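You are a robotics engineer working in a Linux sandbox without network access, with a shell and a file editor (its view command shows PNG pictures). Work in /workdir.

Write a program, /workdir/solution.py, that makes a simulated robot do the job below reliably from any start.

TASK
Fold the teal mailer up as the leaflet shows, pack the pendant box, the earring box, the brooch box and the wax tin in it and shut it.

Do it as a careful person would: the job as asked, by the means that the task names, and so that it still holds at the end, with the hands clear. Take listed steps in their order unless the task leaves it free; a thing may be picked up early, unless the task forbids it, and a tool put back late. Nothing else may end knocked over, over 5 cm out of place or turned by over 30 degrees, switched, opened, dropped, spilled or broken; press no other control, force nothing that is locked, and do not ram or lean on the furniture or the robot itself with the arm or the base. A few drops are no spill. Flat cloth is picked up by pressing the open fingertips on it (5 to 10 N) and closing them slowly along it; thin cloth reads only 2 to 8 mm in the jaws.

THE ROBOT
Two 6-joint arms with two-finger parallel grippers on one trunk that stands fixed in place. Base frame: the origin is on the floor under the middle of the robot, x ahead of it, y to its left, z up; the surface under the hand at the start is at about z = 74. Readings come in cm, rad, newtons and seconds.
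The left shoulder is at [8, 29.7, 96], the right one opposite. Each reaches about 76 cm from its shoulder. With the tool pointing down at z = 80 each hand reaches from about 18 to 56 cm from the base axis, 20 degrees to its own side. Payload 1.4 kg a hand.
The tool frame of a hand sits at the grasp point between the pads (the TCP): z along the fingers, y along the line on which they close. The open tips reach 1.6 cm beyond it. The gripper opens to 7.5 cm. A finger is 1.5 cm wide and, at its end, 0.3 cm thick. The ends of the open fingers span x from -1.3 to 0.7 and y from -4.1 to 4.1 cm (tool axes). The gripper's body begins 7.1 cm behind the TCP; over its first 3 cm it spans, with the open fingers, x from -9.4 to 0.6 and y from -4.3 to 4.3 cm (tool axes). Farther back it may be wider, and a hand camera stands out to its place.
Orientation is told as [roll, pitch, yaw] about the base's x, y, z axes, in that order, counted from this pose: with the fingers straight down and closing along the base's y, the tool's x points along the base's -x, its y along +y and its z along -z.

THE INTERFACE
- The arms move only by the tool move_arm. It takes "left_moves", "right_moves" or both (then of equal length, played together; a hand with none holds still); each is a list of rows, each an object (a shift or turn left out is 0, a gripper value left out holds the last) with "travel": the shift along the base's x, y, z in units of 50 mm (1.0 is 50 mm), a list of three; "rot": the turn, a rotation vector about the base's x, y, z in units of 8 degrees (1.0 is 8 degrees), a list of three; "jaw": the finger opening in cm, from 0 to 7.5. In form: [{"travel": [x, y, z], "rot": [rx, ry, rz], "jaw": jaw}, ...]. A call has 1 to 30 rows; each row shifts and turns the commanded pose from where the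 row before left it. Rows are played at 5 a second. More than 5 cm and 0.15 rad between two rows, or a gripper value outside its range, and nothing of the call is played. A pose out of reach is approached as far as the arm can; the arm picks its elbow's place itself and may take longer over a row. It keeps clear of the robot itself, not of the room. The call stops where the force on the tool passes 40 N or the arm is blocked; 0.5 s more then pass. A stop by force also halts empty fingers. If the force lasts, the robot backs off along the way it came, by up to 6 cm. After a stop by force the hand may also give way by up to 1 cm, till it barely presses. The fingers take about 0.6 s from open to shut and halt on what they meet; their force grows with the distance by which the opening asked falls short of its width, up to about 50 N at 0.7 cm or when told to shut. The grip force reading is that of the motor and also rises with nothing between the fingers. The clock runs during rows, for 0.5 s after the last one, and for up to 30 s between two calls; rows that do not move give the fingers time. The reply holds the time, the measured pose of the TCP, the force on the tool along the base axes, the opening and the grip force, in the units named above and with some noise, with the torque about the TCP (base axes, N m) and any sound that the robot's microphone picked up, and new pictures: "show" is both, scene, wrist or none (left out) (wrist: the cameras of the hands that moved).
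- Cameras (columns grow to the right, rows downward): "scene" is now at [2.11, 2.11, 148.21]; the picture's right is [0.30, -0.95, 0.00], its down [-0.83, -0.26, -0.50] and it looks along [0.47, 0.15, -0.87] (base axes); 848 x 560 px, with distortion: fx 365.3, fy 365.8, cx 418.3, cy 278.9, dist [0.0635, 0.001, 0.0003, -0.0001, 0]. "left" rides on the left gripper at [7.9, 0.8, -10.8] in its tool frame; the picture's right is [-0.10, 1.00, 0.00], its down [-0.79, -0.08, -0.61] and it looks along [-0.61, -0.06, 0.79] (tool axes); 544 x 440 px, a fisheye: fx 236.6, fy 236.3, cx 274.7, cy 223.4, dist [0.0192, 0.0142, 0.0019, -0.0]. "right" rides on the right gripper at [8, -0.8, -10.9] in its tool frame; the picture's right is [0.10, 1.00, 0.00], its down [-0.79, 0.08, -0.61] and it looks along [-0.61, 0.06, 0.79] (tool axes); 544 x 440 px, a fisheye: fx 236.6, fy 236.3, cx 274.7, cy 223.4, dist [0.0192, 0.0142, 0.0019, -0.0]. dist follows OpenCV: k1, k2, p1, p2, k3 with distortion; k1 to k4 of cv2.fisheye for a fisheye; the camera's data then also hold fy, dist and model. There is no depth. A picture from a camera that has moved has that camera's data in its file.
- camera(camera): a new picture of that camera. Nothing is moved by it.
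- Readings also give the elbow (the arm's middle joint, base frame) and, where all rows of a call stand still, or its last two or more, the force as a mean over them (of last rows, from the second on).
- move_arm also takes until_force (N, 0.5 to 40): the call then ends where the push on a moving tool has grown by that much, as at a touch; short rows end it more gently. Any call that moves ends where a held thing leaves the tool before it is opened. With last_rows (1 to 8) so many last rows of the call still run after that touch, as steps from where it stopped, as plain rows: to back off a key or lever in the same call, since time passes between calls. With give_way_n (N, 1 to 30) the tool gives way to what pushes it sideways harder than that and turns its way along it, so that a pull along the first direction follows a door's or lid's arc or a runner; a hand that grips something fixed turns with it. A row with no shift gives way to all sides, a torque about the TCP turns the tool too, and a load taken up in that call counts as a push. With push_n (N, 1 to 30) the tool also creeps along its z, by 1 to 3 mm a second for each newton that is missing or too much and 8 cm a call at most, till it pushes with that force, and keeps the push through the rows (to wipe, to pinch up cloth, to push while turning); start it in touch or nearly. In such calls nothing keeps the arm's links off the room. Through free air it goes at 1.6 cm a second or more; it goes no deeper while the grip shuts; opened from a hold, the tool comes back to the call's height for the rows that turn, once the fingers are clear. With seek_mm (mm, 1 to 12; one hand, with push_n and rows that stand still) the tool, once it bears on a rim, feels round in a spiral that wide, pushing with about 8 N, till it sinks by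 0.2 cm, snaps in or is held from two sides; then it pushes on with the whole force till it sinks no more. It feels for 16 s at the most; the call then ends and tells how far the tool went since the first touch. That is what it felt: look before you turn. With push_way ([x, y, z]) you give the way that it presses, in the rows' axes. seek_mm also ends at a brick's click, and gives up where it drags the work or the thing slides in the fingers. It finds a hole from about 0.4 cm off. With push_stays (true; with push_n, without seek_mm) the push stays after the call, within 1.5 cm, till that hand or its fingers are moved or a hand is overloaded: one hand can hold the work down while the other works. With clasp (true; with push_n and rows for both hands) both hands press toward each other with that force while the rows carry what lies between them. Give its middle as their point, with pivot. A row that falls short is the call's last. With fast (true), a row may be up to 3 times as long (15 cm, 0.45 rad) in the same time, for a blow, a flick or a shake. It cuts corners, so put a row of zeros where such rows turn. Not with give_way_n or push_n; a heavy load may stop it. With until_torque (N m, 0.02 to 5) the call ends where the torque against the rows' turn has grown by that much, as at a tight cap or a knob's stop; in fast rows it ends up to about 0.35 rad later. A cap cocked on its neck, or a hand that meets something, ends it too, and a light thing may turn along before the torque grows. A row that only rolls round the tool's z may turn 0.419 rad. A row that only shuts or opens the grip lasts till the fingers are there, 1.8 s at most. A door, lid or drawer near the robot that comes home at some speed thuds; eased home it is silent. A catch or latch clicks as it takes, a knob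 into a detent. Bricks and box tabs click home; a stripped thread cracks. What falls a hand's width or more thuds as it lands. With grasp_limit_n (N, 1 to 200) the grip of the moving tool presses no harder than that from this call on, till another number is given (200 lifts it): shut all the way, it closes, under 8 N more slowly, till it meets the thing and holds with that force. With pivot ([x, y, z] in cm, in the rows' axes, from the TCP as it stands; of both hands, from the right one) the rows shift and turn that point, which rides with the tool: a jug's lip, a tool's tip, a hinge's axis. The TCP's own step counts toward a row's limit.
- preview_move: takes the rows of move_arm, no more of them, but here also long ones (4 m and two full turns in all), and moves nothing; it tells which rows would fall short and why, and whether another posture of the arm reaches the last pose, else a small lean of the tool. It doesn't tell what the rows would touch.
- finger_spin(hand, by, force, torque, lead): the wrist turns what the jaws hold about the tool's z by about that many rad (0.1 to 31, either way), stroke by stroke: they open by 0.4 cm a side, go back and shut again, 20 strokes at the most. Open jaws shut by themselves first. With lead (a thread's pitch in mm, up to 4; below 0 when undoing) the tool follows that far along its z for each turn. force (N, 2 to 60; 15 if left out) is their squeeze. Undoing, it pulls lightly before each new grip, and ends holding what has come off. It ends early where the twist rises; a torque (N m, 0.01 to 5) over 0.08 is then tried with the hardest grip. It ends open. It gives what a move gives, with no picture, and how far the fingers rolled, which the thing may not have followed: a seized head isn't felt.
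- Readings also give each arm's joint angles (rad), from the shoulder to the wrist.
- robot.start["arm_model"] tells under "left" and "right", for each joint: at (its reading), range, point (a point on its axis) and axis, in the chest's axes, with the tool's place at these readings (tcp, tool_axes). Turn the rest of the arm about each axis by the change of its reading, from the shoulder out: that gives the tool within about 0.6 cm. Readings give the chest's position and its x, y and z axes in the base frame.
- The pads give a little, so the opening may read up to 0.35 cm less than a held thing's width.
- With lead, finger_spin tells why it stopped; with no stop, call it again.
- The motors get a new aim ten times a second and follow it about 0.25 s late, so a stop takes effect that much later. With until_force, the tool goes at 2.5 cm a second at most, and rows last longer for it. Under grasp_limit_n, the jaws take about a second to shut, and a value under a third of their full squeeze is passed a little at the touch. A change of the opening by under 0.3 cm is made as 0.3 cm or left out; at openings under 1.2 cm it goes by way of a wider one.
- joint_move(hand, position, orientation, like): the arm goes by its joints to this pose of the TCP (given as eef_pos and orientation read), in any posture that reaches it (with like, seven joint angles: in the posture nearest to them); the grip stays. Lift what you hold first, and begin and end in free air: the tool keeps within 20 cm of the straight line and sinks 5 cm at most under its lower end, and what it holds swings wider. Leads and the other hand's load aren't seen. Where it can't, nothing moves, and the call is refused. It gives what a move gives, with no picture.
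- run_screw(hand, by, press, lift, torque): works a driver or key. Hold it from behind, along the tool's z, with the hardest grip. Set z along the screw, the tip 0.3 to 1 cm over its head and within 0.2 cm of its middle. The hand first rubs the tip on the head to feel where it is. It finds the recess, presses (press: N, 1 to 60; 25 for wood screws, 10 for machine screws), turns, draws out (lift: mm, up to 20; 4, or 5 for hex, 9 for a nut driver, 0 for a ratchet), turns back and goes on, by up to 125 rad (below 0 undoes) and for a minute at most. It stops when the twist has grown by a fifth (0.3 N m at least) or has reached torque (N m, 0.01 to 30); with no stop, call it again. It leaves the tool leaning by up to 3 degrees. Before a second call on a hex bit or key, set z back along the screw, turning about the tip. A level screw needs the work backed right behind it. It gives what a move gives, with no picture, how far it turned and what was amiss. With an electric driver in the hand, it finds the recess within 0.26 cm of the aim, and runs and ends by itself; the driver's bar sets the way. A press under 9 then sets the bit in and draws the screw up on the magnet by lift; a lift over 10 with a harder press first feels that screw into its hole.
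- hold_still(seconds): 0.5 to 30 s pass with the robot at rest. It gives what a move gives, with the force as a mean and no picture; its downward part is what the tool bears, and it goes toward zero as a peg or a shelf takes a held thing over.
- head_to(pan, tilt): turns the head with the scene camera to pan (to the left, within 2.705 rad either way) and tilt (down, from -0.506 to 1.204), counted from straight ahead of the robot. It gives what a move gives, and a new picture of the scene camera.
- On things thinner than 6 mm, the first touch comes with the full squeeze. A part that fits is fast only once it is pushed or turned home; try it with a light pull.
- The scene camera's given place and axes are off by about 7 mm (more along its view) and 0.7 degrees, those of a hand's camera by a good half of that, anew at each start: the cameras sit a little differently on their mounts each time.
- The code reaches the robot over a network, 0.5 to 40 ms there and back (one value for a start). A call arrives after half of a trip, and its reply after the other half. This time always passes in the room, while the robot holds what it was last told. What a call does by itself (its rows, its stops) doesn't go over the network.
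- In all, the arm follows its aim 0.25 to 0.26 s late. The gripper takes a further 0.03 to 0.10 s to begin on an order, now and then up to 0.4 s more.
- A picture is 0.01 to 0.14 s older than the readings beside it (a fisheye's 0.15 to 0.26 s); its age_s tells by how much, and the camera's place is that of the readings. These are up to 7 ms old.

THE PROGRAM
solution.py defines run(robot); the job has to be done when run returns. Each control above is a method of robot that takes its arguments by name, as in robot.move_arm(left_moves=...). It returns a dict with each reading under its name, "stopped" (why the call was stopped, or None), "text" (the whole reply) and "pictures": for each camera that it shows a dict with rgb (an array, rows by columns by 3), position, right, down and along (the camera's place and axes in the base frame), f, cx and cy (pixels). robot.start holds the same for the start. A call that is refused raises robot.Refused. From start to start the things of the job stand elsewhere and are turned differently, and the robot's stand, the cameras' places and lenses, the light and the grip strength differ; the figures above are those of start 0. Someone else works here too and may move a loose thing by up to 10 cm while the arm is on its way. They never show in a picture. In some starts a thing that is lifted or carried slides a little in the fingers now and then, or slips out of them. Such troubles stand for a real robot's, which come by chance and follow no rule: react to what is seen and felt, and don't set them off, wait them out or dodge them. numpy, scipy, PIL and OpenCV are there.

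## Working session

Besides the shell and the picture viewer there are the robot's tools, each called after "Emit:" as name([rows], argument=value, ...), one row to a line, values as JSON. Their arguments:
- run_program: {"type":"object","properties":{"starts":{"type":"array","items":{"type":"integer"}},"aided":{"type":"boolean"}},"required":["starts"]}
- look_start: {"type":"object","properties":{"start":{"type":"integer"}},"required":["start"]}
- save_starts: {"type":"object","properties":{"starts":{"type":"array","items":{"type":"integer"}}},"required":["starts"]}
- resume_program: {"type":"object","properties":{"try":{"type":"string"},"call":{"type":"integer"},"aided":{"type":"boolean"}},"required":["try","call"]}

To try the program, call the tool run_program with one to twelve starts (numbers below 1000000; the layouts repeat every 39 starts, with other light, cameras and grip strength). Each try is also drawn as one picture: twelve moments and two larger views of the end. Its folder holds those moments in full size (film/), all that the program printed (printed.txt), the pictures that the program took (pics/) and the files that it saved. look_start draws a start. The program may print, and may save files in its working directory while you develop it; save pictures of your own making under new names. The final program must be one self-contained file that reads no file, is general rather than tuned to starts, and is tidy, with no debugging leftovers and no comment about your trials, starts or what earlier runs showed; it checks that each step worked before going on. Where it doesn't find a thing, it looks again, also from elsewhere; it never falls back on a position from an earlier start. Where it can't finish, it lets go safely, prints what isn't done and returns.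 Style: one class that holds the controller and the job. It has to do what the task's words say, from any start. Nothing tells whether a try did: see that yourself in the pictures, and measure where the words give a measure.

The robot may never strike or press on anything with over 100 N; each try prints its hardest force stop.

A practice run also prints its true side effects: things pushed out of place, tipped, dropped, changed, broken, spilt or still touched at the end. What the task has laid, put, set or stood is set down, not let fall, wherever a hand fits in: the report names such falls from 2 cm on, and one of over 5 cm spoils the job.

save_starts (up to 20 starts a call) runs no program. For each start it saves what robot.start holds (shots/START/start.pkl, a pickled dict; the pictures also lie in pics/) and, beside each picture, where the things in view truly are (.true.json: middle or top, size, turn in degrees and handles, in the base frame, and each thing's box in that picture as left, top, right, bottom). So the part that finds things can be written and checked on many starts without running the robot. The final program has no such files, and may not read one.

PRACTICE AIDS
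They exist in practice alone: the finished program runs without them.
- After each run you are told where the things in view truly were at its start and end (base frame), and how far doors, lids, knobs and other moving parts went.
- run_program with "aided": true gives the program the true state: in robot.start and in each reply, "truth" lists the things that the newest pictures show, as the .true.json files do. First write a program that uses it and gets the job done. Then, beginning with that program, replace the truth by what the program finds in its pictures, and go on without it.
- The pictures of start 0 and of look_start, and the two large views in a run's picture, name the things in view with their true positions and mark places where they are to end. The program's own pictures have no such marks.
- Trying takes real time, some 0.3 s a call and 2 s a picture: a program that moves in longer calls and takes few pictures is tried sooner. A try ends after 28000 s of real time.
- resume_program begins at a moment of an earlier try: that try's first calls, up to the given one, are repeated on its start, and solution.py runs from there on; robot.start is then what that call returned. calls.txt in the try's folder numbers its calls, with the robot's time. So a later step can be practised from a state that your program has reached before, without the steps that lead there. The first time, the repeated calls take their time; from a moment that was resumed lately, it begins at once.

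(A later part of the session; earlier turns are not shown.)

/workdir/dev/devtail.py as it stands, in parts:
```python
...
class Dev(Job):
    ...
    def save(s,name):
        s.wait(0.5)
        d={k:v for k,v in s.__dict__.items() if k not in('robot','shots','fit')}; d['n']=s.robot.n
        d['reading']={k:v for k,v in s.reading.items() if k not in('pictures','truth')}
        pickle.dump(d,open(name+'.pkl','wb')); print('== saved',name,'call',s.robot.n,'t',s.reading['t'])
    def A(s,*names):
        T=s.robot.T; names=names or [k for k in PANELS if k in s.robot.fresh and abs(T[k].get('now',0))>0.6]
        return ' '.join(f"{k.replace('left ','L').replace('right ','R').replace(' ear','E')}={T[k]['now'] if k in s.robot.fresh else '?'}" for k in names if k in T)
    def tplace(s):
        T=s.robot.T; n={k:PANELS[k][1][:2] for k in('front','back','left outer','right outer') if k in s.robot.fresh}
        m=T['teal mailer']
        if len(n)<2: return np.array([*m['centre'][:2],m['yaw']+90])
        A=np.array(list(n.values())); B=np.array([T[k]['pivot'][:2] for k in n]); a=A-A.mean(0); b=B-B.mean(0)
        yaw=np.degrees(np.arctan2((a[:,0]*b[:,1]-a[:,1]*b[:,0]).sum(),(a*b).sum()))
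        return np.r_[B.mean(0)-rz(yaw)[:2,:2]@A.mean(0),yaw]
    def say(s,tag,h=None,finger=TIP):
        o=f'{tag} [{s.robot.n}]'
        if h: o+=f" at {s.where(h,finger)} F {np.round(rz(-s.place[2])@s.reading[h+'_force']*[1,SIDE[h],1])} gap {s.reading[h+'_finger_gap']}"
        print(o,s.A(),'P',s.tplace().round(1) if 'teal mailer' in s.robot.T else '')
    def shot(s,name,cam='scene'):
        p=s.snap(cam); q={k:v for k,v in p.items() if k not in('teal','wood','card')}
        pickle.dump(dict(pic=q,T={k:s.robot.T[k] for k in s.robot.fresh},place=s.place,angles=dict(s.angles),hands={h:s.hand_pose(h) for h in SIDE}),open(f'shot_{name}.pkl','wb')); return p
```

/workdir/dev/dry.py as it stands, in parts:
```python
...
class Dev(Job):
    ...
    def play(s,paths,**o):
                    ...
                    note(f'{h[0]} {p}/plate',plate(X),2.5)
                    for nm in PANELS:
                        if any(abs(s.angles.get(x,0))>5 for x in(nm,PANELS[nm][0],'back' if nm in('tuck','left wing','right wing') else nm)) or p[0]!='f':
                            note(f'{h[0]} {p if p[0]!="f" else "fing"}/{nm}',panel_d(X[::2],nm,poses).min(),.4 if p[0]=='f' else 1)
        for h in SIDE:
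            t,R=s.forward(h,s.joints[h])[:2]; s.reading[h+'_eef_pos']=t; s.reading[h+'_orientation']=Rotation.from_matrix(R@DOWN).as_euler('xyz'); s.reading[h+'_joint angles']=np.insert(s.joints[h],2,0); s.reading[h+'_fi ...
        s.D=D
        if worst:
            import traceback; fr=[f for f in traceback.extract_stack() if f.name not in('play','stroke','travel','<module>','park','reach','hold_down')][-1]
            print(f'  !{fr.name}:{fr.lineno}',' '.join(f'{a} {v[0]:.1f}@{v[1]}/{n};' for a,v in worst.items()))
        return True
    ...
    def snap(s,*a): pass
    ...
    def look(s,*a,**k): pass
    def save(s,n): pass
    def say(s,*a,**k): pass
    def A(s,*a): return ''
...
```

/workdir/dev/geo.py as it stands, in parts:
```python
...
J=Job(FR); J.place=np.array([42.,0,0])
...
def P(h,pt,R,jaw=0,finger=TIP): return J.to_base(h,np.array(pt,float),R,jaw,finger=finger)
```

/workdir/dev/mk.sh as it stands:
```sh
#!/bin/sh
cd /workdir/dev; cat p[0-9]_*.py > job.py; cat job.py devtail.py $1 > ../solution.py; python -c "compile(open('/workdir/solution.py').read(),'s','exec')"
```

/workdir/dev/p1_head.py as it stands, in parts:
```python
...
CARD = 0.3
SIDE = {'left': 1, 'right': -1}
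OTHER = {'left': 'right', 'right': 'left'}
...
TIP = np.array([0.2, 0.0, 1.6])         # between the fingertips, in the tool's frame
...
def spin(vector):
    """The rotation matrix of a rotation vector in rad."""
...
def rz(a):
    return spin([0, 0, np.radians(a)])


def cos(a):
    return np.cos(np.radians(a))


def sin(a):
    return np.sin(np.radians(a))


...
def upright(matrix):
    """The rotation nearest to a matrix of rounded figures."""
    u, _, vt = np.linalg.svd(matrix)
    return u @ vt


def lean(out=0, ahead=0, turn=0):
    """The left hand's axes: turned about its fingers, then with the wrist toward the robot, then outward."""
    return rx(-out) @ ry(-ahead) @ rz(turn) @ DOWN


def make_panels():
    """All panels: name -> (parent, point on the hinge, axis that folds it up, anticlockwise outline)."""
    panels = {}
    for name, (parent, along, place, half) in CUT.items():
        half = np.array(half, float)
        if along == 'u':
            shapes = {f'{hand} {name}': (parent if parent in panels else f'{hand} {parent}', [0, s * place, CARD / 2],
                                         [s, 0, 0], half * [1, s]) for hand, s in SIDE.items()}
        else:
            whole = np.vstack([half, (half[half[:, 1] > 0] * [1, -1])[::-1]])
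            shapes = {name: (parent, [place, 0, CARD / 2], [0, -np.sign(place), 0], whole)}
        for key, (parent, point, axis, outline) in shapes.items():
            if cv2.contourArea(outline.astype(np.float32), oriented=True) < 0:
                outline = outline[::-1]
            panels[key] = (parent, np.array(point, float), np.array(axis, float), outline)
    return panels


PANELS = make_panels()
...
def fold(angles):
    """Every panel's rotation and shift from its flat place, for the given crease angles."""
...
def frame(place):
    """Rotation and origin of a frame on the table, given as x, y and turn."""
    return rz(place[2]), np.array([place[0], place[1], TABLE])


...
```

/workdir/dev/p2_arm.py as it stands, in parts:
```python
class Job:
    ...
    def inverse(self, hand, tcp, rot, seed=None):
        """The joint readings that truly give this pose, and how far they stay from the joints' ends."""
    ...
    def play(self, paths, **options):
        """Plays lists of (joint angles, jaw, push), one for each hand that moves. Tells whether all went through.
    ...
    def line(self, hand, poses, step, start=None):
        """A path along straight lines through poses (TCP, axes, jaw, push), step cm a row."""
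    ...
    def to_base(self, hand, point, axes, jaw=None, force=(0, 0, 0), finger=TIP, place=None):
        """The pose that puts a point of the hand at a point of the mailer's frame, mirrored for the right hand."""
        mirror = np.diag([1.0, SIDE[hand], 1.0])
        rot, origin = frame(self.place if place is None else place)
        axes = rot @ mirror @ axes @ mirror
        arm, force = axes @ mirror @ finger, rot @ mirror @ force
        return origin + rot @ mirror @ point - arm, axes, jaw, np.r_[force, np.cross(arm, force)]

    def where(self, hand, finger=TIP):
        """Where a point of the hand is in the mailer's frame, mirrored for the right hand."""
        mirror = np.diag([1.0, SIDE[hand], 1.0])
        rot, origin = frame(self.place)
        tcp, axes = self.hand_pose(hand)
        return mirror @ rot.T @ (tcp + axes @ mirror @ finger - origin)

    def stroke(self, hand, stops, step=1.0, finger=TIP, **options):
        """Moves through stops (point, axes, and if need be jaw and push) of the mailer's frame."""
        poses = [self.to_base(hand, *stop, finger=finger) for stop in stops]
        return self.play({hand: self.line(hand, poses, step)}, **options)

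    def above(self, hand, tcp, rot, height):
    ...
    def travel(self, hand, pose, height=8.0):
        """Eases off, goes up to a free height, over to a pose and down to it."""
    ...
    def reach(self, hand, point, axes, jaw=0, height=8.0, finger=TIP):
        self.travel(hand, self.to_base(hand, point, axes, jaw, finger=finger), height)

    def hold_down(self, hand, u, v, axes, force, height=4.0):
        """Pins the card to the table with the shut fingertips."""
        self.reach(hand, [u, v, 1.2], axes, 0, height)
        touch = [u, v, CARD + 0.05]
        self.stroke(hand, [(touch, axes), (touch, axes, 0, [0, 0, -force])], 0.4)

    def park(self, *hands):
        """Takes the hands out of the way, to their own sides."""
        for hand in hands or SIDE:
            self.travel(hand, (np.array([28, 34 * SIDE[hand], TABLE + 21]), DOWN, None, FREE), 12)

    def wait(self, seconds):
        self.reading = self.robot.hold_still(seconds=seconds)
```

```bash
cd /workdir/dev
cat > p4_fold.py <<'E'

    # ---- folding ----

    def prise(self, hand, edge, out, axes, tilt, squeeze=7):
        """Bends an edge that lies flat up, so that a finger fits under it.

        One fingertip stands on the card and the other on the table beyond the edge. The jaws nip the
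        edge, and the hand rocks over the standing finger.
        """
        out = np.array([*out, 0.0])
        force = [0, 0, -18] - 3 * out

        def rock(angle, gap, jaw=None, height=CARD - 0.05, force=force):
            finger = [0.2 - 0.5 * np.clip(10 * axes[2, 0], -1, 1), -np.sign(axes[:, 1] @ out) * gap / 2, 1.6]
            tilted = spin(np.cross(out, [0, 0, 1]) * np.radians(angle)) @ axes
            return self.to_base(hand, stand + [0, 0, height], tilted, jaw, force, finger)

        stand = np.array([*edge, 0]) - 7.1 * out
        self.travel(hand, rock(-4, 7.5, 7.5, 1.3, [0, 0, 0]), 4)
        self.follow(hand, [rock(-4, 7.5, force=[0, 0, 0]), rock(-4, 7.5, force=[0, 0, -18])], 0.5)
        stand += 0.2 * out
        self.follow(hand, [rock(-4, 6.8, 0)], 0.5, grasp_limit_n=squeeze)
        self.wait(0.5)
        gap = max(5.5, self.reading[f'{hand}_finger_gap'] - 0.2)
        self.follow(hand, [rock(angle, gap) for angle in np.linspace(0, tilt, 5)], 0.35)
        self.wait(1)
        self.note(hand)
        self.follow(hand, [rock(tilt, gap, 7.5, 0.8, [0, 0, 0]), rock(tilt / 2, gap, 7.5, 2.5, [0, 0, 0])], 1)

    def note(self, hand):
        pass

    def raise_back(self, hand):
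        """Lifts the lid by its wing and folds the back wall far over, so that it stays upright."""
        def behind(angle, v=10.2):
            return [5.15 + 12 * cos(angle) + 0.1 * sin(angle), v, 0.33 + 12 * sin(angle)]

        other, axes = OTHER[hand], lean(52, 20)
        self.hold_down(other, -1, 6.5, lean(35, 0, -90), 15)
        self.reach(hand, behind(0, 13.2), axes, 0, 4)
        self.stroke(hand, [(behind(0), axes)], 0.5)
        self.note(hand)
        for a in (10, 25, 45, 70, 90):
            self.stroke(hand, [(behind(b), lean(52, 20 - b / 5)) for b in (a - 10, a)], 1.2)
            self.angles['back'] = a
            self.note(hand)
        self.stroke(hand, [(behind(b), lean(52, 2)) for b in (70, 55)], 2)
        self.hold_down(other, 0, 13, lean(40, 10, -90), 15, 2.5)
        for a in (70, 90, 110, 125, 140, 147):
            self.stroke(hand, [(behind(b, 9.5), lean(52, 2)) for b in (a - 7, a)], 1.5)
            self.angles['back'] = min(a, 140)
            self.note(hand)
        self.wait(5)
        self.note(hand)
        self.angles['back'] = 82
        self.stroke(hand, [(behind(b, 9.5), lean(52, 2)) for b in range(135, 74, -15)] + [(behind(75, 15), lean(52, 2))], 1.5)
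E
python - <<'E'
s=open('/workdir/dev/p2_arm.py').read()
s=s.replace("""    def stroke(self, hand, stops, step=1.0, finger=TIP, **options):
        \"\"\"Moves through stops (point, axes, and if need be jaw and push) of the mailer's frame.\"\"\"
        poses = [self.to_base(hand, *stop, finger=finger) for stop in stops]
        return self.play({hand: self.line(hand, poses, step)}, **options)
""","""    def follow(self, hand, poses, step=1.0, **options):
        return self.play({hand: self.line(hand, poses, step)}, **options)

    def stroke(self, hand, stops, step=1.0, finger=TIP, **options):
        \"\"\"Moves through stops (point, axes, and if need be jaw and force) of the mailer's frame.\"\"\"
        return self.follow(hand, [self.to_base(hand, *stop, finger=finger) for stop in stops], step, **options)
""")
open('/workdir/dev/p2_arm.py','w').write(s)
s=open('/workdir/dev/devtail.py').read()
s=s.replace("    def shot(s","""    def note(s,h):
        T=s.robot.T; act=[k for k in PANELS if k in T and abs(T[k].get('now',0))>1.6 and k in s.robot.fresh]
        ch=[k for k in act if abs(T[k]['now']-s.__dict__.setdefault('seen',{}).get(k,0))>0.7]
        for k in ch: s.seen[k]=T[k]['now']
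        print(f"  [{s.robot.n}] {h[0]} {s.where(h).round(1)} g {s.reading[h+'_finger_gap']:.1f}/{s.reading[h+'_gripper_force']:.0f}",s.A(*ch) if ch else '')
    def sync(s):
        s.snap()
        if 'off' not in s.__dict__: s.off=s.place-s.tplace()
        s.place=s.tplace()+s.off
    def shot(s""")
open('/workdir/dev/devtail.py','w').write(s)
s=open('/workdir/dev/dry.py').read()
s=s.replace("    def save(s,n): pass","    def save(s,n): pass\n    def sync(s): pass").replace("'park','reach','hold_down')","'park','reach','hold_down','follow')")
open('/workdir/dev/dry.py','w').write(s)
E
cat > e7.py <<'E'
def run(robot):
    j=Dev(robot,'021_start33/cal'); L,R='left','right'; j.sync()
    j.prise(L,(-2.5,19.97),(0,1),lean(0,20,0),33); j.park(L); j.sync(); j.say('Lchain')
    j.prise(R,(-10.5,4),(-1,0),lean(15,0,-90),28,8); j.sync(); j.say('front')
    j.prise(R,(-2.5,19.97),(0,1),lean(0,20,0),33); j.sync(); j.say('Rchain')
    j.prise(R,(16.7,12.13),(0,1),lean(0,37,0),22); j.sync(); j.say('wing'); j.save('prised')
    j.raise_back(R); j.park(); j.sync(); j.say('back'); j.save('back')
E
./mk.sh e7.py; python dry.py e7.py
```

```text
  !raise_back:590 r fing/right wing -0.1@0/4;Traceback (most recent call last):
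  File "/workdir/dev/dry.py", line 60, in <module>
    exec(compile(open(sys.argv[1]).read(),sys.argv[1],'exec'),g); g['run'](None); print('dry ok')
                                                                  ~~~~~~~~^^^^^^
  File "e7.py", line 7, in run
    j.raise_back(R); j.park(); j.sync(); j.say('back'); j.save('back')
    ~~~~~~~~~~~~^^^
  File "/workdir/dev/job.py", line 593, in raise_back
    self.stroke(hand, [(behind(b), lean(52, 2)) for b in (70, 55)], 2)
    ~~~~~~~~~~~^^^^^^^^^^^^^^^^^^^^^^^^^^^^^^^^^^^^^^^^^^^^^^^^^^^^^^^
  File "/workdir/dev/job.py", line 332, in stroke
    return self.follow(hand, [self.to_base(hand, *stop, finger=finger) for stop in stops], step, **options)
           ~~~~~~~~~~~^^^^^^^^^^^^^^^^^^^^^^^^^^^^^^^^^^^^^^^^^^^^^^^^^^^^^^^^^^^^^^^^^^^^^^^^^^^^^^^^^^^^^
  File "/workdir/dev/job.py", line 328, in follow
    return self.play({hand: self.line(hand, poses, step)}, **options)
                            ~~~~~~~~~^^^^^^^^^^^^^^^^^^^
  File "/workdir/dev/job.py", line 291, in line
    raise Trouble(f'the {hand} hand cannot reach {np.round(end)}')
job.Trouble: the right hand cannot reach [56. -7. 84.]
```

```bash
cd /workdir/dev; python - <<'E'
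from geo import *
for x0 in(30,36,42):
  J.place=np.array([x0,0,0.])
  for b in(0,45,70,90,120,147):
    p=[5.15+12*cos(b),10,.3+12*sin(b)]
    print(x0,b,[f"{J.inverse('left',*P('left',p,lean(52,a))[:2])[1]:.2f}" for a in(-20,-10,0,10,20,30)])
E
```

```text
30 0 ['-1.00', '0.54', '0.64', '0.69', '0.78', '0.83']
30 45 ['0.07', '0.53', '0.64', '0.69', '0.78', '0.71']
30 70 ['0.23', '0.62', '0.64', '0.70', '0.73', '0.54']
30 90 ['0.37', '0.62', '0.65', '0.71', '0.57', '0.39']
30 120 ['0.61', '0.62', '0.65', '0.49', '0.30', '0.14']
30 147 ['0.60', '0.62', '0.49', '0.28', '0.10', '-0.05']
36 0 ['-1.00', '-1.00', '0.64', '0.68', '0.77', '0.88']
36 45 ['-1.00', '0.17', '0.64', '0.69', '0.77', '0.89']
36 70 ['-0.19', '0.38', '0.64', '0.69', '0.78', '0.80']
36 90 ['0.12', '0.53', '0.64', '0.70', '0.79', '0.63']
36 120 ['0.42', '0.62', '0.65', '0.71', '0.55', '0.37']
36 147 ['0.61', '0.62', '0.65', '0.54', '0.34', '0.18']
42 0 ['-1.00', '-1.00', '-1.00', '0.66', '0.76', '0.87']
42 45 ['-1.00', '-1.00', '-1.00', '0.68', '0.76', '0.88']
42 70 ['-1.00', '-1.00', '0.57', '0.69', '0.77', '0.89']
42 90 ['-1.00', '0.26', '0.64', '0.69', '0.78', '0.89']
42 120 ['0.17', '0.58', '0.64', '0.70', '0.79', '0.61']
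42 147 ['0.45', '0.62', '0.64', '0.71', '0.60', '0.42']
```

```bash
cd /workdir/dev; sed -i "s/lean(52, 20 - b \/ 5)/axes/; s/lean(52, 2))/axes)/g; s/other, axes = OTHER\[hand\], lean(52, 20)/other, axes = OTHER[hand], lean(52, 13)/" p4_fold.py; ./mk.sh e7.py; python dry.py e7.py
```

```text
Traceback (most recent call last):
  File "/workdir/dev/dry.py", line 60, in <module>
    exec(compile(open(sys.argv[1]).read(),sys.argv[1],'exec'),g); g['run'](None); print('dry ok')
                                                                  ~~~~~~~~^^^^^^
  File "e7.py", line 7, in run
    j.raise_back(R); j.park(); j.sync(); j.say('back'); j.save('back')
    ~~~~~~~~~~~~^^^
  File "/workdir/dev/job.py", line 586, in raise_back
    self.reach(hand, behind(0, 13.2), axes, 0, 4)
    ~~~~~~~~~~^^^^^^^^^^^^^^^^^^^^^^^^^^^^^^^^^^^
  File "/workdir/dev/job.py", line 356, in reach
    self.travel(hand, self.to_base(hand, point, axes, jaw, finger=finger), height)
    ~~~~~~~~~~~^^^^^^^^^^^^^^^^^^^^^^^^^^^^^^^^^^^^^^^^^^^^^^^^^^^^^^^^^^^^^^^^^^^
  File "/workdir/dev/job.py", line 351, in travel
    path += self.line(hand, [pose], 2.0, path[-1])
            ~~~~~~~~~^^^^^^^^^^^^^^^^^^^^^^^^^^^^^
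  File "/workdir/dev/job.py", line 291, in line
    raise Trouble(f'the {hand} hand cannot reach {np.round(end)}')
job.Trouble: the right hand cannot reach [61. -9. 74.]
```

```bash
cd /workdir/dev; python - <<'E'
s=open('p4_fold.py').read()
i=s.index("    def raise_back")
s=s[:i]+'''    def raise_back(self, hand):
        """Lifts the lid by its wing and folds the back wall far over, so that it stays upright."""
        def behind(angle, v=10.2):
            return [5.15 + 12 * cos(angle) + 0.1 * sin(angle), v, 0.33 + 12 * sin(angle)], lean(52, max(8, 22 - angle / 7))

        other = OTHER[hand]
        self.hold_down(other, -1, 6.5, lean(35, 0, -90), 15)
        self.reach(hand, *behind(0, 13.2), 0, 4)
        self.stroke(hand, [behind(0)], 0.5)
        self.note(hand)
        for a in (10, 25, 45, 70, 90):
            self.angles['back'] = a
            self.stroke(hand, [behind(b) for b in (a - 10, a)], 1.2)
            self.note(hand)
        self.angles['back'] = 55
        self.stroke(hand, [behind(b) for b in (70, 55)], 2)
        self.hold_down(other, 0, 13, lean(40, 10, -90), 15, 2.5)
        for a in (70, 90, 110, 125, 140, 147):
            self.angles['back'] = min(a, 140)
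            self.stroke(hand, [behind(b, 9.5) for b in (a - 7, a)], 1.5)
            self.note(hand)
        self.wait(5)
        self.note(hand)
        self.angles['back'] = 82
        self.stroke(hand, [behind(b, 9.5) for b in range(135, 74, -15)] + [behind(75, 15)], 1.5)
'''
open('p4_fold.py','w').write(s)
E
./mk.sh e7.py; python dry.py e7.py
```

```text
  !raise_back:591 r fing/right wing -0.1@1/3;
  !raise_back:591 r fing/right wing -0.1@1/3;
  !raise_back:591 r fing/right wing -0.1@3/4;
  !raise_back:591 r fing/right wing -0.1@3/5;
  !raise_back:591 r fing/right wing -0.1@3/4;
  !raise_back:594 r fing/right wing -0.1@4/5;
  !raise_back:598 r fing/right wing -0.1@2/3;
  !raise_back:598 r fing/right wing -0.1@2/3;
  !raise_back:598 r fing/right wing -0.1@2/3;
  !raise_back:598 r fing/right wing -0.1@2/3;
  !raise_back:598 r fing/right wing -0.1@2/3;
  !raise_back:598 r fing/right wing -0.1@1/2;
  !raise_back:603 r fing/right wing -0.1@12/18;
dry ok
```

Emit:
resume_program(try="021_start33", call=50, aided=true)

```text
start 33: the program crashed; ended at 121 s after 32 calls; force stops 0; side effects: mailer lid is still touched; picture: runs/027_start33/film.png
truly, at the start (base frame, cm): teal mailer middle [42.1, 2.7, 74.1], turned -84.0 degrees; pendant box middle [45.8, 27.1, 74.9], turned -30.0 degrees; teal mailer inside top [42.5, 2.7, 74.3], turned -84.0 degrees; earring box middle [59.0, -16.9, 74.9], turned -66.0 degrees; brooch box middle [55.1, -24.2, 74.9], turned 57.0 degrees; wax tin middle [47.3, 19.7, 74.8], turned -55.0 degrees; teal mailer right front ear middle [35.5, -8.7, 74.1], turned to -0.0 degrees (shut 90.0, open 0.0); teal mailer right outer wall middle [43.2, -8.8, 74.1], turned to -0.0 degrees (shut 90.0, open 0.0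); teal mailer front wall middle [34.4, 1.9, 74.1], turned to 0.0 degrees (shut 90.0, open 0.0); teal mailer right wall top middle [43.5, -11.7, 74.1], turned to -0.0 degrees (shut 90.0, open 0.0); teal mailer right inner wall middle [43.8, -14.6, 74.1], turned to -0.0 degrees (shut 90.0, open 0.0); teal mailer right back ear middle [50.8, -7.2, 74.1], turned to 0.0 degrees (shut 90.0, open 0.0); teal mailer left front ear middle [33.5, 12.6, 74.1], turned to -0.0 degrees (shut 90.0, open 0.0); teal mailer back wall middle [49.9, 3.4, 74.1], turned to -0.0 degrees (shut 90.0, open 0.0); teal mailer left outer wall middle [41.0, 14.1, 74.1], turned to -0.0 degrees (shut 90.0, open 0.0); teal mailer right lid wing middle [58.5, -5.4, 74.1], turned to 0.0 degrees (shut 90.0, open 0.0)
truly, at the end (base frame, cm): teal mailer middle [42.8, 2.8, 74.2], turned -84.0 degrees; pendant box middle [45.8, 27.1, 74.9], turned -30.0 degrees; teal mailer inside top [43.2, 2.8, 74.3], turned -84.0 degrees; earring box middle [59.0, -16.9, 74.9], turned -66.0 degrees; brooch box middle [55.1, -24.2, 74.9], turned 57.0 degrees; wax tin middle [47.7, 19.8, 74.8], turned -55.0 degrees; teal mailer right lid wing middle [59.3, -5.1, 74.2], turned to 1.4 degrees (shut 90.0, open 0.0); teal mailer lid middle [58.2, 4.4, 74.1], turned to 0.2 degrees (shut 90.0, open 0.0); teal mailer tuck flap middle [65.4, 5.2, 74.2], turned to 0.3 degrees (shut 90.0, open 0.0); teal mailer back wall middle [50.6, 3.6, 74.2], turned to -0.2 degrees (shut 90.0, open 0.0); teal mailer right back ear middle [51.6, -7.1, 74.2], turned to 0.4 degrees (shut 90.0, open 0.0); teal mailer left lid wing middle [57.2, 14.0, 74.2], turned to 0.2 degrees (shut 90.0, open 0.0); teal mailer right outer wall middle [44.0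, -8.6, 74.2], turned to 0.1 degrees (shut 90.0, open 0.0); teal mailer left back ear middle [49.3, 14.3, 74.2], turned to 0.1 degrees (shut 90.0, open 0.0); teal mailer right wall top middle [44.4, -11.6, 74.2], turned to 0.2 degrees (shut 90.0, open 0.0); teal mailer right inner wall middle [44.7, -14.4, 74.8], turned to 13.3 degrees (shut 90.0, open 0.0)
truly, parts that move: teal mailer right front ear turns from 90 (shut) to 0 (open) degrees: -0 at the start, -0 to -0 on the way, 0 at the end; teal mailer right outer wall turns from 90 (shut) to 0 (open) degrees: -0 at the start, -0.2 to 0.2 on the way, 0.1 at the end; teal mailer front wall turns from 90 (shut) to 0 (open) degrees: 0 at the start, 0 to 36.2 on the way, 13.9 at the end; teal mailer right wall top turns from 90 (shut) to 0 (open) degrees: -0 at the start, -0 to 9 on the way, 0.2 at the end; teal mailer right inner wall turns from 90 (shut) to 0 (open) degrees: -0 at the start, -0 to 35.2 on the way, 13.3 at the end; teal mailer right back ear turns from 90 (shut) to 0 (open) degrees: 0 at the start, 0 to 0.4 on the way, 0.4 at the end; teal mailer left front ear turns from 90 (shut) to 0 (open) degrees: -0 at the start, -0 to -0 on the way, 0 at the end; teal mailer back wall turns from 90 (shut) to 0 (open) degrees: -0 at the start, -0.2 to 0.1 on the way, -0.2 at the end
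  [57] l [-2.3 16.1  1.8] g 5.6/5 Ltop=11.0 Linner=32.4
Lchain [60] Ltop=1.3 Linner=11.8 P [42.3  2.2  6.2]
  [66] r [-7.   3.8  1.6] g 5.4/5 front=36.2
front [68] front=13.9 Ltop=1.1 P [42.8  2.2  6.9]
  [74] r [-2.5 16.1  1.6] g 5.0/6 front=13.9 Rtop=3.5 Rinner=35.2
Rchain [76] front=13.9 Linner=11.8 Rinner=13.3 P [42.8  3.2  6.1]
  [82] r [16.3  6.6  0.1] g 1.5/0 Rinner=13.3
Traceback (most recent call last):
  File "solution.py", line 669, in run
    j.prise(R,(16.7,12.13),(0,1),lean(0,37,0),22); j.sync(); j.say('wing'); j.save('prised')
    ~~~~~~~^^^^^^^^^^^^^^^^^^^^^^^^^^^^^^^^^^^^^^
  File "solution.py", line 574, in prise
    self.follow(hand, [rock(tilt, gap, 7.5, 0.8, [0, 0, 0]), rock(tilt / 2, gap, 7.5, 2.5, [0, 0, 0])], 1)
    ~~~~~~~~~~~^^^^^^^^^^^^^^^^^^^^^^^^^^^^^^^^^^^^^^^^^^^^^^^^^^^^^^^^^^^^^^^^^^^^^^^^^^^^^^^^^^^^^^^^^^^
  File "solution.py", line 328, in follow
    return self.play({hand: self.line(hand, poses, step)}, **options)
                            ~~~~~~~~~^^^^^^^^^^^^^^^^^^^
  File "solution.py", line 291, in line
    raise Trouble(f'the {hand} hand cannot reach {np.round(end)}')
<run_path>.Trouble: the right hand cannot reach [61. -4. 76.]
```

```bash
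cd /workdir/dev; python - <<'E'
s=open('p4_fold.py').read()
i=s.index("    def prise"); k=s.index("    def note")
s=s[:i]+'''    def prise(self, hand, edge, out, length, axes, tilt):
        """Bends a flat panel of that length up at its edge, so that a finger fits under it.

        One fingertip stands behind the crease and the other on the table beyond the edge. The jaws
        nip the edge and go on closing, while the hand rocks over the standing finger.
        """
        out = np.array([*out, 0.0])
        wide = min(7.5, length + 2.3)

        def rock(angle, gap, reach, jaw, height=CARD - 0.05, force=(0, 0, 0)):
            finger = [0.2 - 0.5 * np.clip(10 * axes[2, 0], -1, 1), -np.sign(axes[:, 1] @ out) * gap / 2, 1.6]
            tilted = spin(np.cross(out, [0, 0, 1]) * np.radians(angle)) @ axes
            return self.to_base(hand, [*edge, height] - reach * out, tilted, jaw, force, finger)

        self.travel(hand, rock(-4, wide, wide - 0.55, wide, 1.3), 4)
        self.follow(hand, [rock(-4, wide, wide - 0.55, wide), rock(-4, wide, wide - 0.55, wide, force=[0, 0, -18])], 0.5)
        poses = []
        for angle, gap in zip([-4, -4, tilt / 3, tilt * 2 / 3, tilt], length + np.array([1.3, 1.3, 0.98, 0.66, 0.34])):
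            reach = length + gap * cos(angle) - np.sqrt(length**2 - (gap * sin(angle))**2)
            poses.append(rock(angle, gap, reach, gap, force=[0, 0, -18] - 2 * out))
        self.follow(hand, poses[:2], 0.3, grasp_limit_n=200)
        self.note(hand)
        self.follow(hand, poses[2:], 0.35)
        self.wait(1)
        self.note(hand)
        self.follow(hand, [rock(tilt, gap, reach, gap + 1.5, 0.6), rock(tilt / 2, gap, reach, gap + 1.5, 2.5)], 1)

'''+s[k:]
open('p4_fold.py','w').write(s)
s=open('devtail.py').read()
i=s.index("    def tplace"); k=s.index("    def say")
s=s[:i]+'''    def tplace(s):
        T=s.robot.T; m=T['teal mailer']; ang={k:T[k]['now'] for k in PANELS if k in T and 'now' in T[k]}; poses=fold(ang)
        A=[[0,0]];B=[m['centre'][:2]]
        C=s.__dict__.setdefault('CEN',{'front':(-7.82,0),'back':(7.81,0),'lid':(15.45,0),'tuck':(22.76,0),**{f'{h} {n}':(u,v*g) for h,g in SIDE.items() for n,u,v in(('outer',0,11.48),('top',0,14.47),('inner',0,17.4))}})
        for k,c in C.items():
            if k in s.robot.fresh and PANELS[k][0] in s.robot.fresh|{'floor'}: A.append((poses[k][0]@[*c,.15]+poses[k][1])[:2]); B.append(T[k]['centre'][:2])
        A=np.array(A);B=np.array(B); a=A-A.mean(0); b=B-B.mean(0)
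        yaw=np.degrees(np.arctan2((a[:,0]*b[:,1]-a[:,1]*b[:,0]).sum(),(a*b).sum())) if len(A)>2 else m['yaw']+90
        return np.r_[m['centre'][:2],yaw]
'''+s[k:]
open('devtail.py','w').write(s)
E
cat > e7.py <<'E'
def run(robot):
    j=Dev(robot,'021_start33/cal'); L,R='left','right'; j.sync()
    j.prise(L,(-2.5,19.97),(0,1),5.0,lean(0,20,0),32); j.park(L); j.sync(); j.say('Lchain')
    j.prise(R,(-10.5,4),(-1,0),5.35,lean(15,0,-90),29); j.sync(); j.say('front')
    j.prise(R,(-2.5,19.97),(0,1),5.0,lean(0,20,0),32); j.sync(); j.say('Rchain')
    j.prise(R,(16.3,12.13),(0,1),4.5,lean(0,40,0),26); j.sync(); j.say('wing'); j.save('prised')
    j.raise_back(R); j.park(); j.sync(); j.say('back'); j.save('back')
E
./mk.sh e7.py; python dry.py e7.py | grep -v "fing/right wing"
```

```text
dry ok
```

Emit:
resume_program(try="021_start33", call=50, aided=true)

```text
start 33: the program ran to its end; ended at 164 s after 55 calls; force stops 0; side effects: none; picture: runs/028_start33/film.png
truly, at the start (base frame, cm): teal mailer middle [42.1, 2.7, 74.1], turned -84.0 degrees; pendant box middle [45.8, 27.1, 74.9], turned -30.0 degrees; teal mailer inside top [42.5, 2.7, 74.3], turned -84.0 degrees; earring box middle [59.0, -16.9, 74.9], turned -66.0 degrees; brooch box middle [55.1, -24.2, 74.9], turned 57.0 degrees; wax tin middle [47.3, 19.7, 74.8], turned -55.0 degrees; teal mailer right front ear middle [35.5, -8.7, 74.1], turned to -0.0 degrees (shut 90.0, open 0.0); teal mailer right outer wall middle [43.2, -8.8, 74.1], turned to -0.0 degrees (shut 90.0, open 0.0); teal mailer front wall middle [34.4, 1.9, 74.1], turned to 0.0 degrees (shut 90.0, open 0.0); teal mailer right wall top middle [43.5, -11.7, 74.1], turned to -0.0 degrees (shut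 90.0, open 0.0); teal mailer right inner wall middle [43.8, -14.6, 74.1], turned to -0.0 degrees (shut 90.0, open 0.0); teal mailer right back ear middle [50.8, -7.2, 74.1], turned to 0.0 degrees (shut 90.0, open 0.0); teal mailer left front ear middle [33.5, 12.6, 74.1], turned to -0.0 degrees (shut 90.0, open 0.0); teal mailer back wall middle [49.9, 3.4, 74.1], turned to -0.0 degrees (shut 90.0, open 0.0); teal mailer left outer wall middle [41.0, 14.1, 74.1], turned to -0.0 degrees (shut 90.0, open 0.0); teal mailer right lid wing middle [58.5, -5.4, 74.1], turned to 0.0 degrees (shut 90.0, open 0.0)
truly, at the end (base frame, cm): teal mailer middle [42.4, 2.3, 74.2], turned -84.0 degrees; pendant box middle [45.8, 27.1, 74.9], turned -30.0 degrees; teal mailer inside top [42.8, 2.3, 74.3], turned -84.0 degrees; earring box middle [59.0, -16.9, 74.9], turned -66.0 degrees; brooch box middle [55.1, -24.2, 74.9], turned 57.0 degrees; wax tin middle [47.3, 19.7, 74.8], turned -55.0 degrees; teal mailer left inner wall middle [40.5, 19.5, 74.6], turned to 8.1 degrees (shut 90.0, open 0.0); teal mailer left wall top middle [40.8, 16.7, 74.2], turned to 1.1 degrees (shut 90.0, open 0.0); teal mailer left front ear middle [33.6, 12.1, 74.2], turned to 0.1 degrees (shut 90.0, open 0.0); teal mailer left outer wall middle [41.1, 13.7, 74.2], turned to -0.0 degrees (shut 90.0, open 0.0); teal mailer right inner wall middle [44.3, -15.0, 74.5], turned to 6.5 degrees (shut 90.0, open 0.0); teal mailer right front ear middle [35.9, -9.2, 74.2], turned to 0.1 degrees (shut 90.0, open 0.0); teal mailer right wall top middle [44.0, -12.1, 74.2], turned to 0.9 degrees (shut 90.0, open 0.0); teal mailer right outer wall middle [43.6, -9.2, 74.2], turned to 0.1 degrees (shut 90.0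, open 0.0); teal mailer left back ear middle [48.8, 13.8, 74.2], turned to 0.4 degrees (shut 90.0, open 0.0); teal mailer front wall middle [34.7, 1.4, 74.2], turned to 0.2 degrees (shut 90.0, open 0.0)
truly, parts that move: teal mailer right front ear turns from 90 (shut) to 0 (open) degrees: -0 at the start, -0 to 0.1 on the way, 0.1 at the end; teal mailer right outer wall turns from 90 (shut) to 0 (open) degrees: -0 at the start, -0.3 to 0.1 on the way, 0.1 at the end; teal mailer front wall turns from 90 (shut) to 0 (open) degrees: 0 at the start, 0 to 0.2 on the way, 0.2 at the end; teal mailer right wall top turns from 90 (shut) to 0 (open) degrees: -0 at the start, -0 to 13.4 on the way, 0.9 at the end; teal mailer right inner wall turns from 90 (shut) to 0 (open) degrees: -0 at the start, -0.1 to 23.6 on the way, 6.5 at the end; teal mailer right back ear turns from 90 (shut) to 0 (open) degrees: 0 at the start, 0 to 0.4 on the way, 0.4 at the end; teal mailer left front ear turns from 90 (shut) to 0 (open) degrees: -0 at the start, -0 to 0.1 on the way, 0.1 at the end; teal mailer back wall turns from 90 (shut) to 0 (open) degrees: -0 at the start, -0.3 to 11.3 on the way, 0.4 at the end
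  [54] l [-2.5 17.5 -0.1] g 6.4/2 
  [56] l [-2.3 16.8  1.6] g 5.3/0 Ltop=10.5 Linner=26.5
Lchain [59] Linner=8.1 P [42.2  2.6  6.1]
  [62] r [-8.1  3.8 -0.2] g 6.7/0 
  [64] r [-6.8  3.8  1.4] g 5.5/0 
front [66]  P [42.2  2.6  6. ]
  [69] r [-2.7 17.3 -0.2] g 6.4/4 
  [71] r [-2.5 16.6  1.5] g 5.4/4 Rtop=13.4 Rinner=23.6
Rchain [73] Rtop=1.4 Linner=8.1 Rinner=6.4 P [42.2  2.4  5.9]
  [76] r [15.6  9.4 -0.8] g 6.0/9 Rinner=6.4
  [78] r [15.9  9.3  0.7] g 4.8/0 Rwing=34.4
wing [80] Rtop=1.1 Rinner=6.5 Rwing=13.0 P [42.2  2.4  5.9]
== saved prised call 81 t 116.7
  [85] r [17.2 10.6  0.2] g 0.0/39 Linner=8.1 Rwing=20.5
  [86] r [17.  10.5  1.9] g 0.0/39 back=4.6 lid=1.9 Rwing=28.1
  [87] r [16.  10.6  4.7] g 0.0/39 back=11.3 lid=5.4 Rwing=38.4
  [88] r [13.7 10.3  8.6] g 0.0/39 Rwing=18.4
  [89] r [ 9.3 10.4 11.6] g 0.0/39 
  [90] r [ 5.1 10.2 12.3] g 0.0/39 
  [94] r [ 9.4  9.5 11.5] g 0.0/39 
  [95] r [ 5.3  9.6 12.1] g 0.0/39 
  [96] r [ 1.2  9.6 11.4] g 0.0/39 
  [97] r [-1.6  9.6 10. ] g 0.0/40 
  [98] r [-4.   9.4  8.1] g 0.0/40 
  [99] r [-4.8  9.3  7. ] g 0.0/40 
  [100] r [-4.8  9.3  7. ] g 0.0/40 
back [104] Ltop=1.1 Rtop=0.9 Linner=8.1 Rinner=6.5 P [42.4  2.3  6.3]
== saved back call 105 t 163.9
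```

```bash
cd /workdir/dev; python - <<'E'
s=open('p4_fold.py').read()
i=s.index("        self.travel(hand, rock(-4"); k=s.index("    def note")
s=s[:i]+'''        force, gap = [0, 0, -20] - 4 * out, length + 0.8
        self.travel(hand, rock(-3.5, wide, wide - 0.5, wide, 1.3), 4)
        self.follow(hand, [rock(-3.5, wide, wide - 0.5, wide), rock(-3.5, wide, wide - 0.5, wide, force=[0, 0, -18])], 0.5)
        self.follow(hand, [rock(-3.5, wide - 0.7, wide - 0.6, length - 0.3, force=force)], 0.5, grasp_limit_n=7.5)
        self.note(hand)
        poses = []
        for angle in np.linspace(0, tilt, 4):
            reach = length + gap * cos(angle) - np.sqrt(length**2 - (gap * sin(angle))**2)
            poses.append(rock(angle, gap, reach, None, force=force))
        self.follow(hand, poses, 0.45)
        self.wait(0.5)
        self.note(hand)
        self.follow(hand, [rock(tilt, gap, reach, gap + 1.2, 0.6), rock(tilt / 2, gap, reach, gap + 1.2, 2.5)], 1)

'''+s[k:]
i=s.index("    def raise_back")
s=s[:i]+'''    def raise_back(self, hand):
        """Lifts the lid by its wing and folds the back wall far over, so that it stays upright."""
        def behind(angle, v=None):
            v = v or np.interp(angle, [0, 8, 16, 25], [10.6, 10, 9, 8])
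            axes = lean(np.interp(angle, [0, 8, 16, 60, 100], [52, 65, 74, 74, 65]), max(8, 22 - angle / 7))
            return [5.15 + 11.5 * cos(angle) + 0.3 * sin(angle), v, 0.33 + 11.5 * sin(angle)], axes

        other = OTHER[hand]
        self.hold_down(other, -1, 6.5, lean(35, 0, -90), 15)
        self.reach(hand, *behind(0, 13.2), 0, 4)
        self.stroke(hand, [behind(0)], 0.5)
        self.note(hand)
        for a in (8, 16, 25, 45, 70, 90):
            self.angles['back'] = a
            self.stroke(hand, [behind(b) for b in (a - 4, a)], 1.2)
            self.note(hand)
        self.angles['back'] = 55
        self.stroke(hand, [behind(b) for b in (70, 50)], 2)
        self.hold_down(other, 0, 13, lean(40, 10, -90), 15, 2.5)
        for a in (70, 90, 110, 125, 140, 145):
            self.angles['back'] = min(a, 140)
            self.stroke(hand, [behind(b) for b in (a - 4, a)], 1.5)
            self.note(hand)
        self.wait(5)
        self.note(hand)
        self.angles['back'] = 82
        self.stroke(hand, [behind(b) for b in range(135, 74, -15)] + [behind(75, 15)], 1.5)
'''
open('p4_fold.py','w').write(s)
E
./mk.sh e7.py; python dry.py e7.py | sed 's/r fing.right \(wing\|lid\) [-0-9.@/]*;//g; s/r fing.lid [-0-9.@/]*;//' | grep -v ':[0-9]* *$'
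```

```text
dry ok
```

Emit:
resume_program(try="021_start33", call=50, aided=true)

```text
start 33: the program ran to its end; ended at 167 s after 56 calls; force stops 0; side effects: none; picture: runs/029_start33/film.png
truly, at the start (base frame, cm): teal mailer middle [42.1, 2.7, 74.1], turned -84.0 degrees; pendant box middle [45.8, 27.1, 74.9], turned -30.0 degrees; teal mailer inside top [42.5, 2.7, 74.3], turned -84.0 degrees; earring box middle [59.0, -16.9, 74.9], turned -66.0 degrees; brooch box middle [55.1, -24.2, 74.9], turned 57.0 degrees; wax tin middle [47.3, 19.7, 74.8], turned -55.0 degrees; teal mailer right front ear middle [35.5, -8.7, 74.1], turned to -0.0 degrees (shut 90.0, open 0.0); teal mailer right outer wall middle [43.2, -8.8, 74.1], turned to -0.0 degrees (shut 90.0, open 0.0); teal mailer front wall middle [34.4, 1.9, 74.1], turned to 0.0 degrees (shut 90.0, open 0.0); teal mailer right wall top middle [43.5, -11.7, 74.1], turned to -0.0 degrees (shut 90.0, open 0.0); teal mailer right inner wall middle [43.8, -14.6, 74.1], turned to -0.0 degrees (shut 90.0, open 0.0); teal mailer right back ear middle [50.8, -7.2, 74.1], turned to 0.0 degrees (shut 90.0, open 0.0); teal mailer left front ear middle [33.5, 12.6, 74.1], turned to -0.0 degrees (shut 90.0, open 0.0); teal mailer back wall middle [49.9, 3.4, 74.1], turned to -0.0 degrees (shut 90.0, open 0.0); teal mailer left outer wall middle [41.0, 14.1, 74.1], turned to -0.0 degrees (shut 90.0, open 0.0); teal mailer right lid wing middle [58.5, -5.4, 74.1], turned to 0.0 degrees (shut 90.0, open 0.0)
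truly, at the end (base frame, cm): teal mailer middle [39.7, 3.9, 74.2], turned -88.0 degrees; pendant box middle [45.8, 27.1, 74.9], turned -30.0 degrees; teal mailer inside top [40.1, 4.0, 74.3], turned -88.0 degrees; earring box middle [59.0, -16.6, 74.9], turned -65.0 degrees; brooch box middle [55.1, -24.2, 74.9], turned 57.0 degrees; wax tin middle [47.3, 19.7, 74.8], turned -55.0 degrees; teal mailer left inner wall middle [39.1, 21.2, 74.8], turned to 13.4 degrees (shut 90.0, open 0.0); teal mailer left front ear middle [31.8, 14.4, 74.8], turned to 1.4 degrees (shut 90.0, open 0.0); teal mailer left wall top middle [39.2, 18.4, 74.2], turned to 1.0 degrees (shut 90.0, open 0.0); teal mailer left outer wall middle [39.3, 15.4, 74.1], turned to -0.0 degrees (shut 90.0, open 0.0); teal mailer right inner wall middle [40.4, -13.4, 74.8], turned to 11.7 degrees (shut 90.0, open 0.0); teal mailer left back ear middle [46.4, 14.9, 75.7], turned to 0.6 degrees (shut 90.0, open 0.0); teal mailer right wall top middle [40.3, -10.5, 74.2], turned to 1.7 degrees (shut 90.0, open 0.0); teal mailer right front ear middle [32.6, -7.1, 74.8], turned to 0.0 degrees (shut 90.0, open 0.0); teal mailer left lid wing middle [52.6, 14.1, 80.6], turned to -0.3 degrees (shut 90.0, open 0.0); teal mailer right outer wall middle [40.2, -7.5, 74.2], turned to 0.0 degrees (shut 90.0, open 0.0)
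truly, parts that move: teal mailer right front ear turns from 90 (shut) to 0 (open) degrees: -0 at the start, -0 to -0 on the way, 0 at the end; teal mailer right outer wall turns from 90 (shut) to 0 (open) degrees: -0 at the start, -0.3 to 0.1 on the way, 0 at the end; teal mailer front wall turns from 90 (shut) to 0 (open) degrees: 0 at the start, 0 to 37.2 on the way, 14.4 at the end; teal mailer right wall top turns from 90 (shut) to 0 (open) degrees: -0 at the start, -0 to 12.3 on the way, 1.7 at the end; teal mailer right inner wall turns from 90 (shut) to 0 (open) degrees: -0 at the start, -0 to 33.3 on the way, 11.7 at the end; teal mailer right back ear turns from 90 (shut) to 0 (open) degrees: 0 at the start, 0 to 0.3 on the way, 0.3 at the end; teal mailer left front ear turns from 90 (shut) to 0 (open) degrees: -0 at the start, -0 to 1.5 on the way, 1.4 at the end; teal mailer back wall turns from 90 (shut) to 0 (open) degrees: -0 at the start, -0.1 to 84.8 on the way, 38.5 at the end
  [54] l [-2.7 17.  -0.1] g 6.7/5 
  [56] l [-2.4 16.3  1.7] g 5.9/8 Ltop=8.2 Linner=35.1
Lchain [59] Ltop=1.4 Linner=13.4 P [42.1  2.9  5.5]
  [62] r [-8.   4.1 -0.3] g 6.3/6 
  [64] r [-7.   3.9  1.6] g 5.9/5 front=37.2
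front [66] front=14.4 Ltop=1.2 P [42.   2.9  5.5]
  [69] r [-2.9 16.9 -0.4] g 6.7/12 front=14.4 Linner=13.4
  [71] r [-2.4 16.1  1.6] g 5.9/7 Rtop=10.1 Rinner=33.3
Rchain [73] front=14.4 Rtop=2.1 Rinner=11.7 P [42.   2.6  5.8]
  [76] r [15.4  9.3 -1.2] g 6.7/5 Rtop=2.0 Rinner=11.7
  [78] r [15.8  9.1  0.6] g 4.4/0 Rwing=32.2
wing [80] Rtop=2.0 Rinner=11.7 Rwing=14.4 P [42.   2.7  5.8]
== saved prised call 81 t 117.0
  [85] r [16.8 10.8  0.2] g 0.0/30 Rwing=20.6
  [86] r [16.7 10.2  2.1] g 0.0/30 back=3.2 Rwing=34.3
  [87] r [16.6  9.4  3.3] g 0.0/30 back=9.0 lid=4.4 Rwing=33.2
  [88] r [16.3  8.6  4.6] g 0.0/30 back=13.9 lid=7.8 Rwing=35.9
  [89] r [14.3  8.6  7.8] g 0.0/30 back=31.9 lid=9.0 Rwing=36.6
  [90] r [10.2  8.6 10.6] g 0.0/30 back=58.8
  [91] r [ 6.1  8.1 11.7] g 0.0/30 back=84.8 Rwing=21.2
  [95] r [ 9.6  8.  11.1] g 0.0/30 lid=2.6 Rwing=19.5
  [96] r [ 5.8  8.1 11.7] g 0.0/30 lid=4.3
  [97] r [ 1.9  8.3 11.1] g 0.0/30 lid=5.5 Louter=2.8 Rwing=29.6
  [98] r [-0.9  8.1  9.7] g 0.0/30 
  [99] r [-3.3  8.1  7.8] g 0.0/30 
  [100] r [-4.   8.1  7. ] g 0.0/31 
  [101] r [-4.1  8.1  7. ] g 0.0/30 
back [105] LfrontE=1.4 Ltop=1.0 Rtop=1.7 Linner=13.4 Rinner=11.7 P [39.7  3.9  2.2]
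== saved back call 106 t 166.7
```

View /workdir/runs/029_start33/film.png

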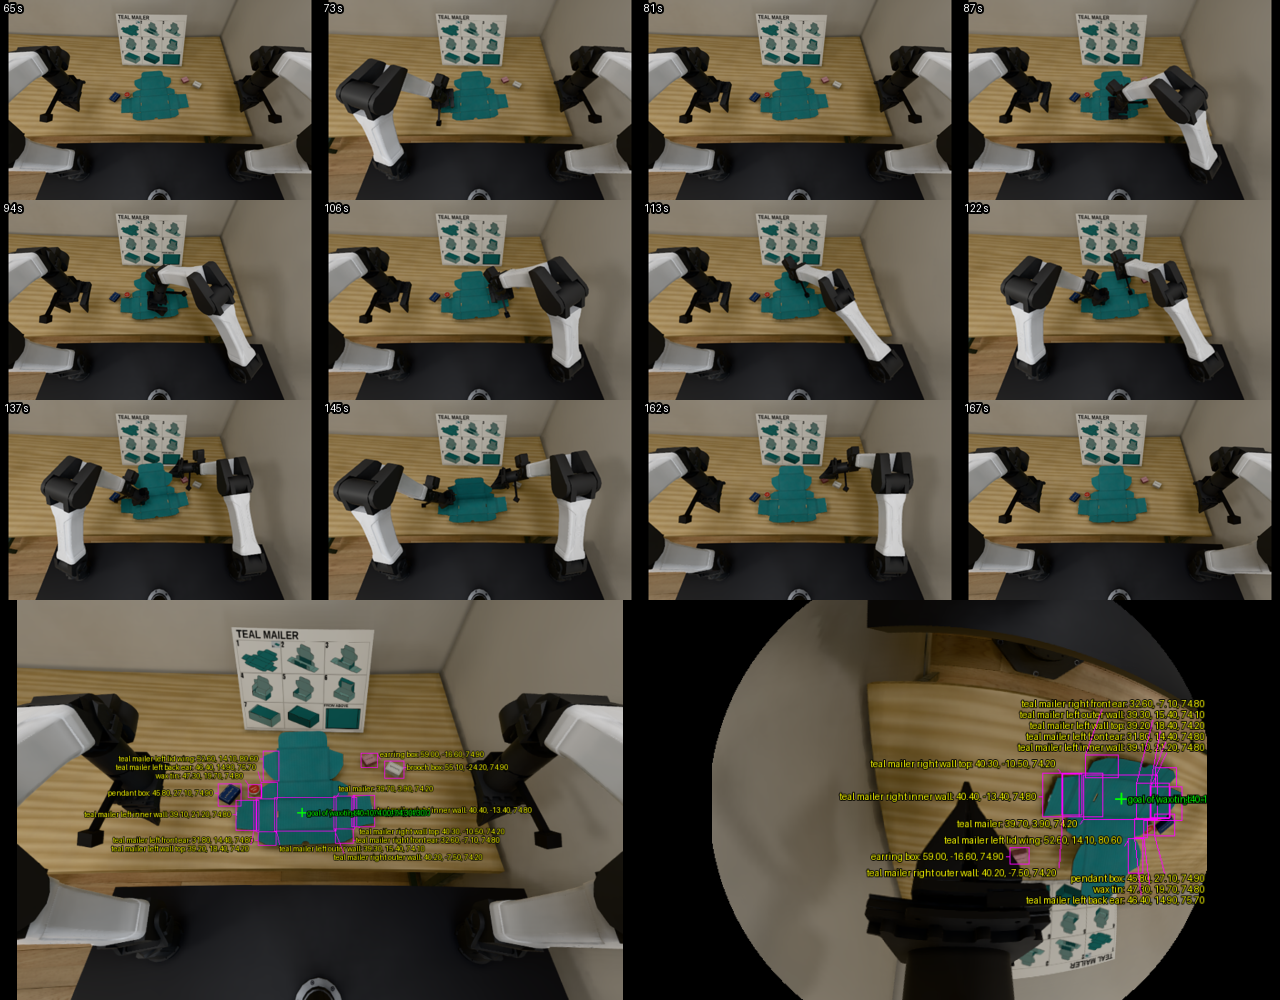

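```bash
cd /workdir/dev; python - <<'E'
s=open('devtail.py').read()
i=s.index("    def note"); k=s.index("    def sync")
s=s[:i]+'''    def note(s,h):
        T=s.robot.T; seen=s.__dict__.setdefault('seen',{})
        ch=[k for k in PANELS if k in s.robot.fresh and 'now' in T[k] and abs(T[k]['now']-seen.get(k,0))>1.5]
        for k in ch: seen[k]=T[k]['now']
        o=OTHER[h]; hold=f" | hold {s.where(o).round(1)} {np.round(rz(-s.place[2])@s.reading[o+'_force']*[1,SIDE[o],1])}" if s.push[o].any() else ''
        m=T['teal mailer']
        print(f"  [{s.robot.n}] {h[0]} {s.where(h).round(1)} g{s.reading[h+'_finger_gap']:.1f}/{s.reading[h+'_gripper_force']:.0f}",s.A(*ch) if ch else '',hold,*m['centre'],m['yaw']+90)
'''+s[k:]
open('devtail.py','w').write(s)
s=open('p2_arm.py').read()
s=s.replace("""        self.reach(hand, [u, v, 1.2], axes, 0, height)
        touch = [u, v, CARD + 0.05]
        self.stroke(hand, [(touch, axes), (touch, axes, 0, [0, 0, -force])], 0.4)
""","""        finger, touch = lowest(axes), [u, v, CARD + 0.05]
        self.reach(hand, [u, v, 1.2], axes, 0, height, finger)
        self.stroke(hand, [(touch, axes), (touch, axes, 0, [0, 0, -force])], 0.4, finger)
""")
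open('p2_arm.py','w').write(s)
s=open('p1_head.py').read()
s=s.replace("def make_panels():",'''def lowest(axes, y=0):
    """The lowest point of a fingertip in the tool's frame, for the left hand with these axes."""
    return TIP - np.array([0.5, 0.15, 0]) * np.clip(10 * axes[2], -1, 1) + [0, y, 0]


def make_panels():''')
open('p1_head.py','w').write(s)
E
cat > e8.py <<'E'
def run(robot):
    j=Dev(robot,'029_start33/prised'); L,R='left','right'; j.sync()
    n=j.note
    def note(h): j.snap(); n(h)
    j.note=note
    j.raise_back(R); j.park(); j.sync(); j.say('back'); j.save('back')
E
./mk.sh e8.py; python dry.py e8.py | sed 's/r fing.right \(wing\|lid\) [-0-9.@/]*;//g; s/r fing.lid [-0-9.@/]*;//' | grep -v ':[0-9]* *$'
```

```text
dry ok
```

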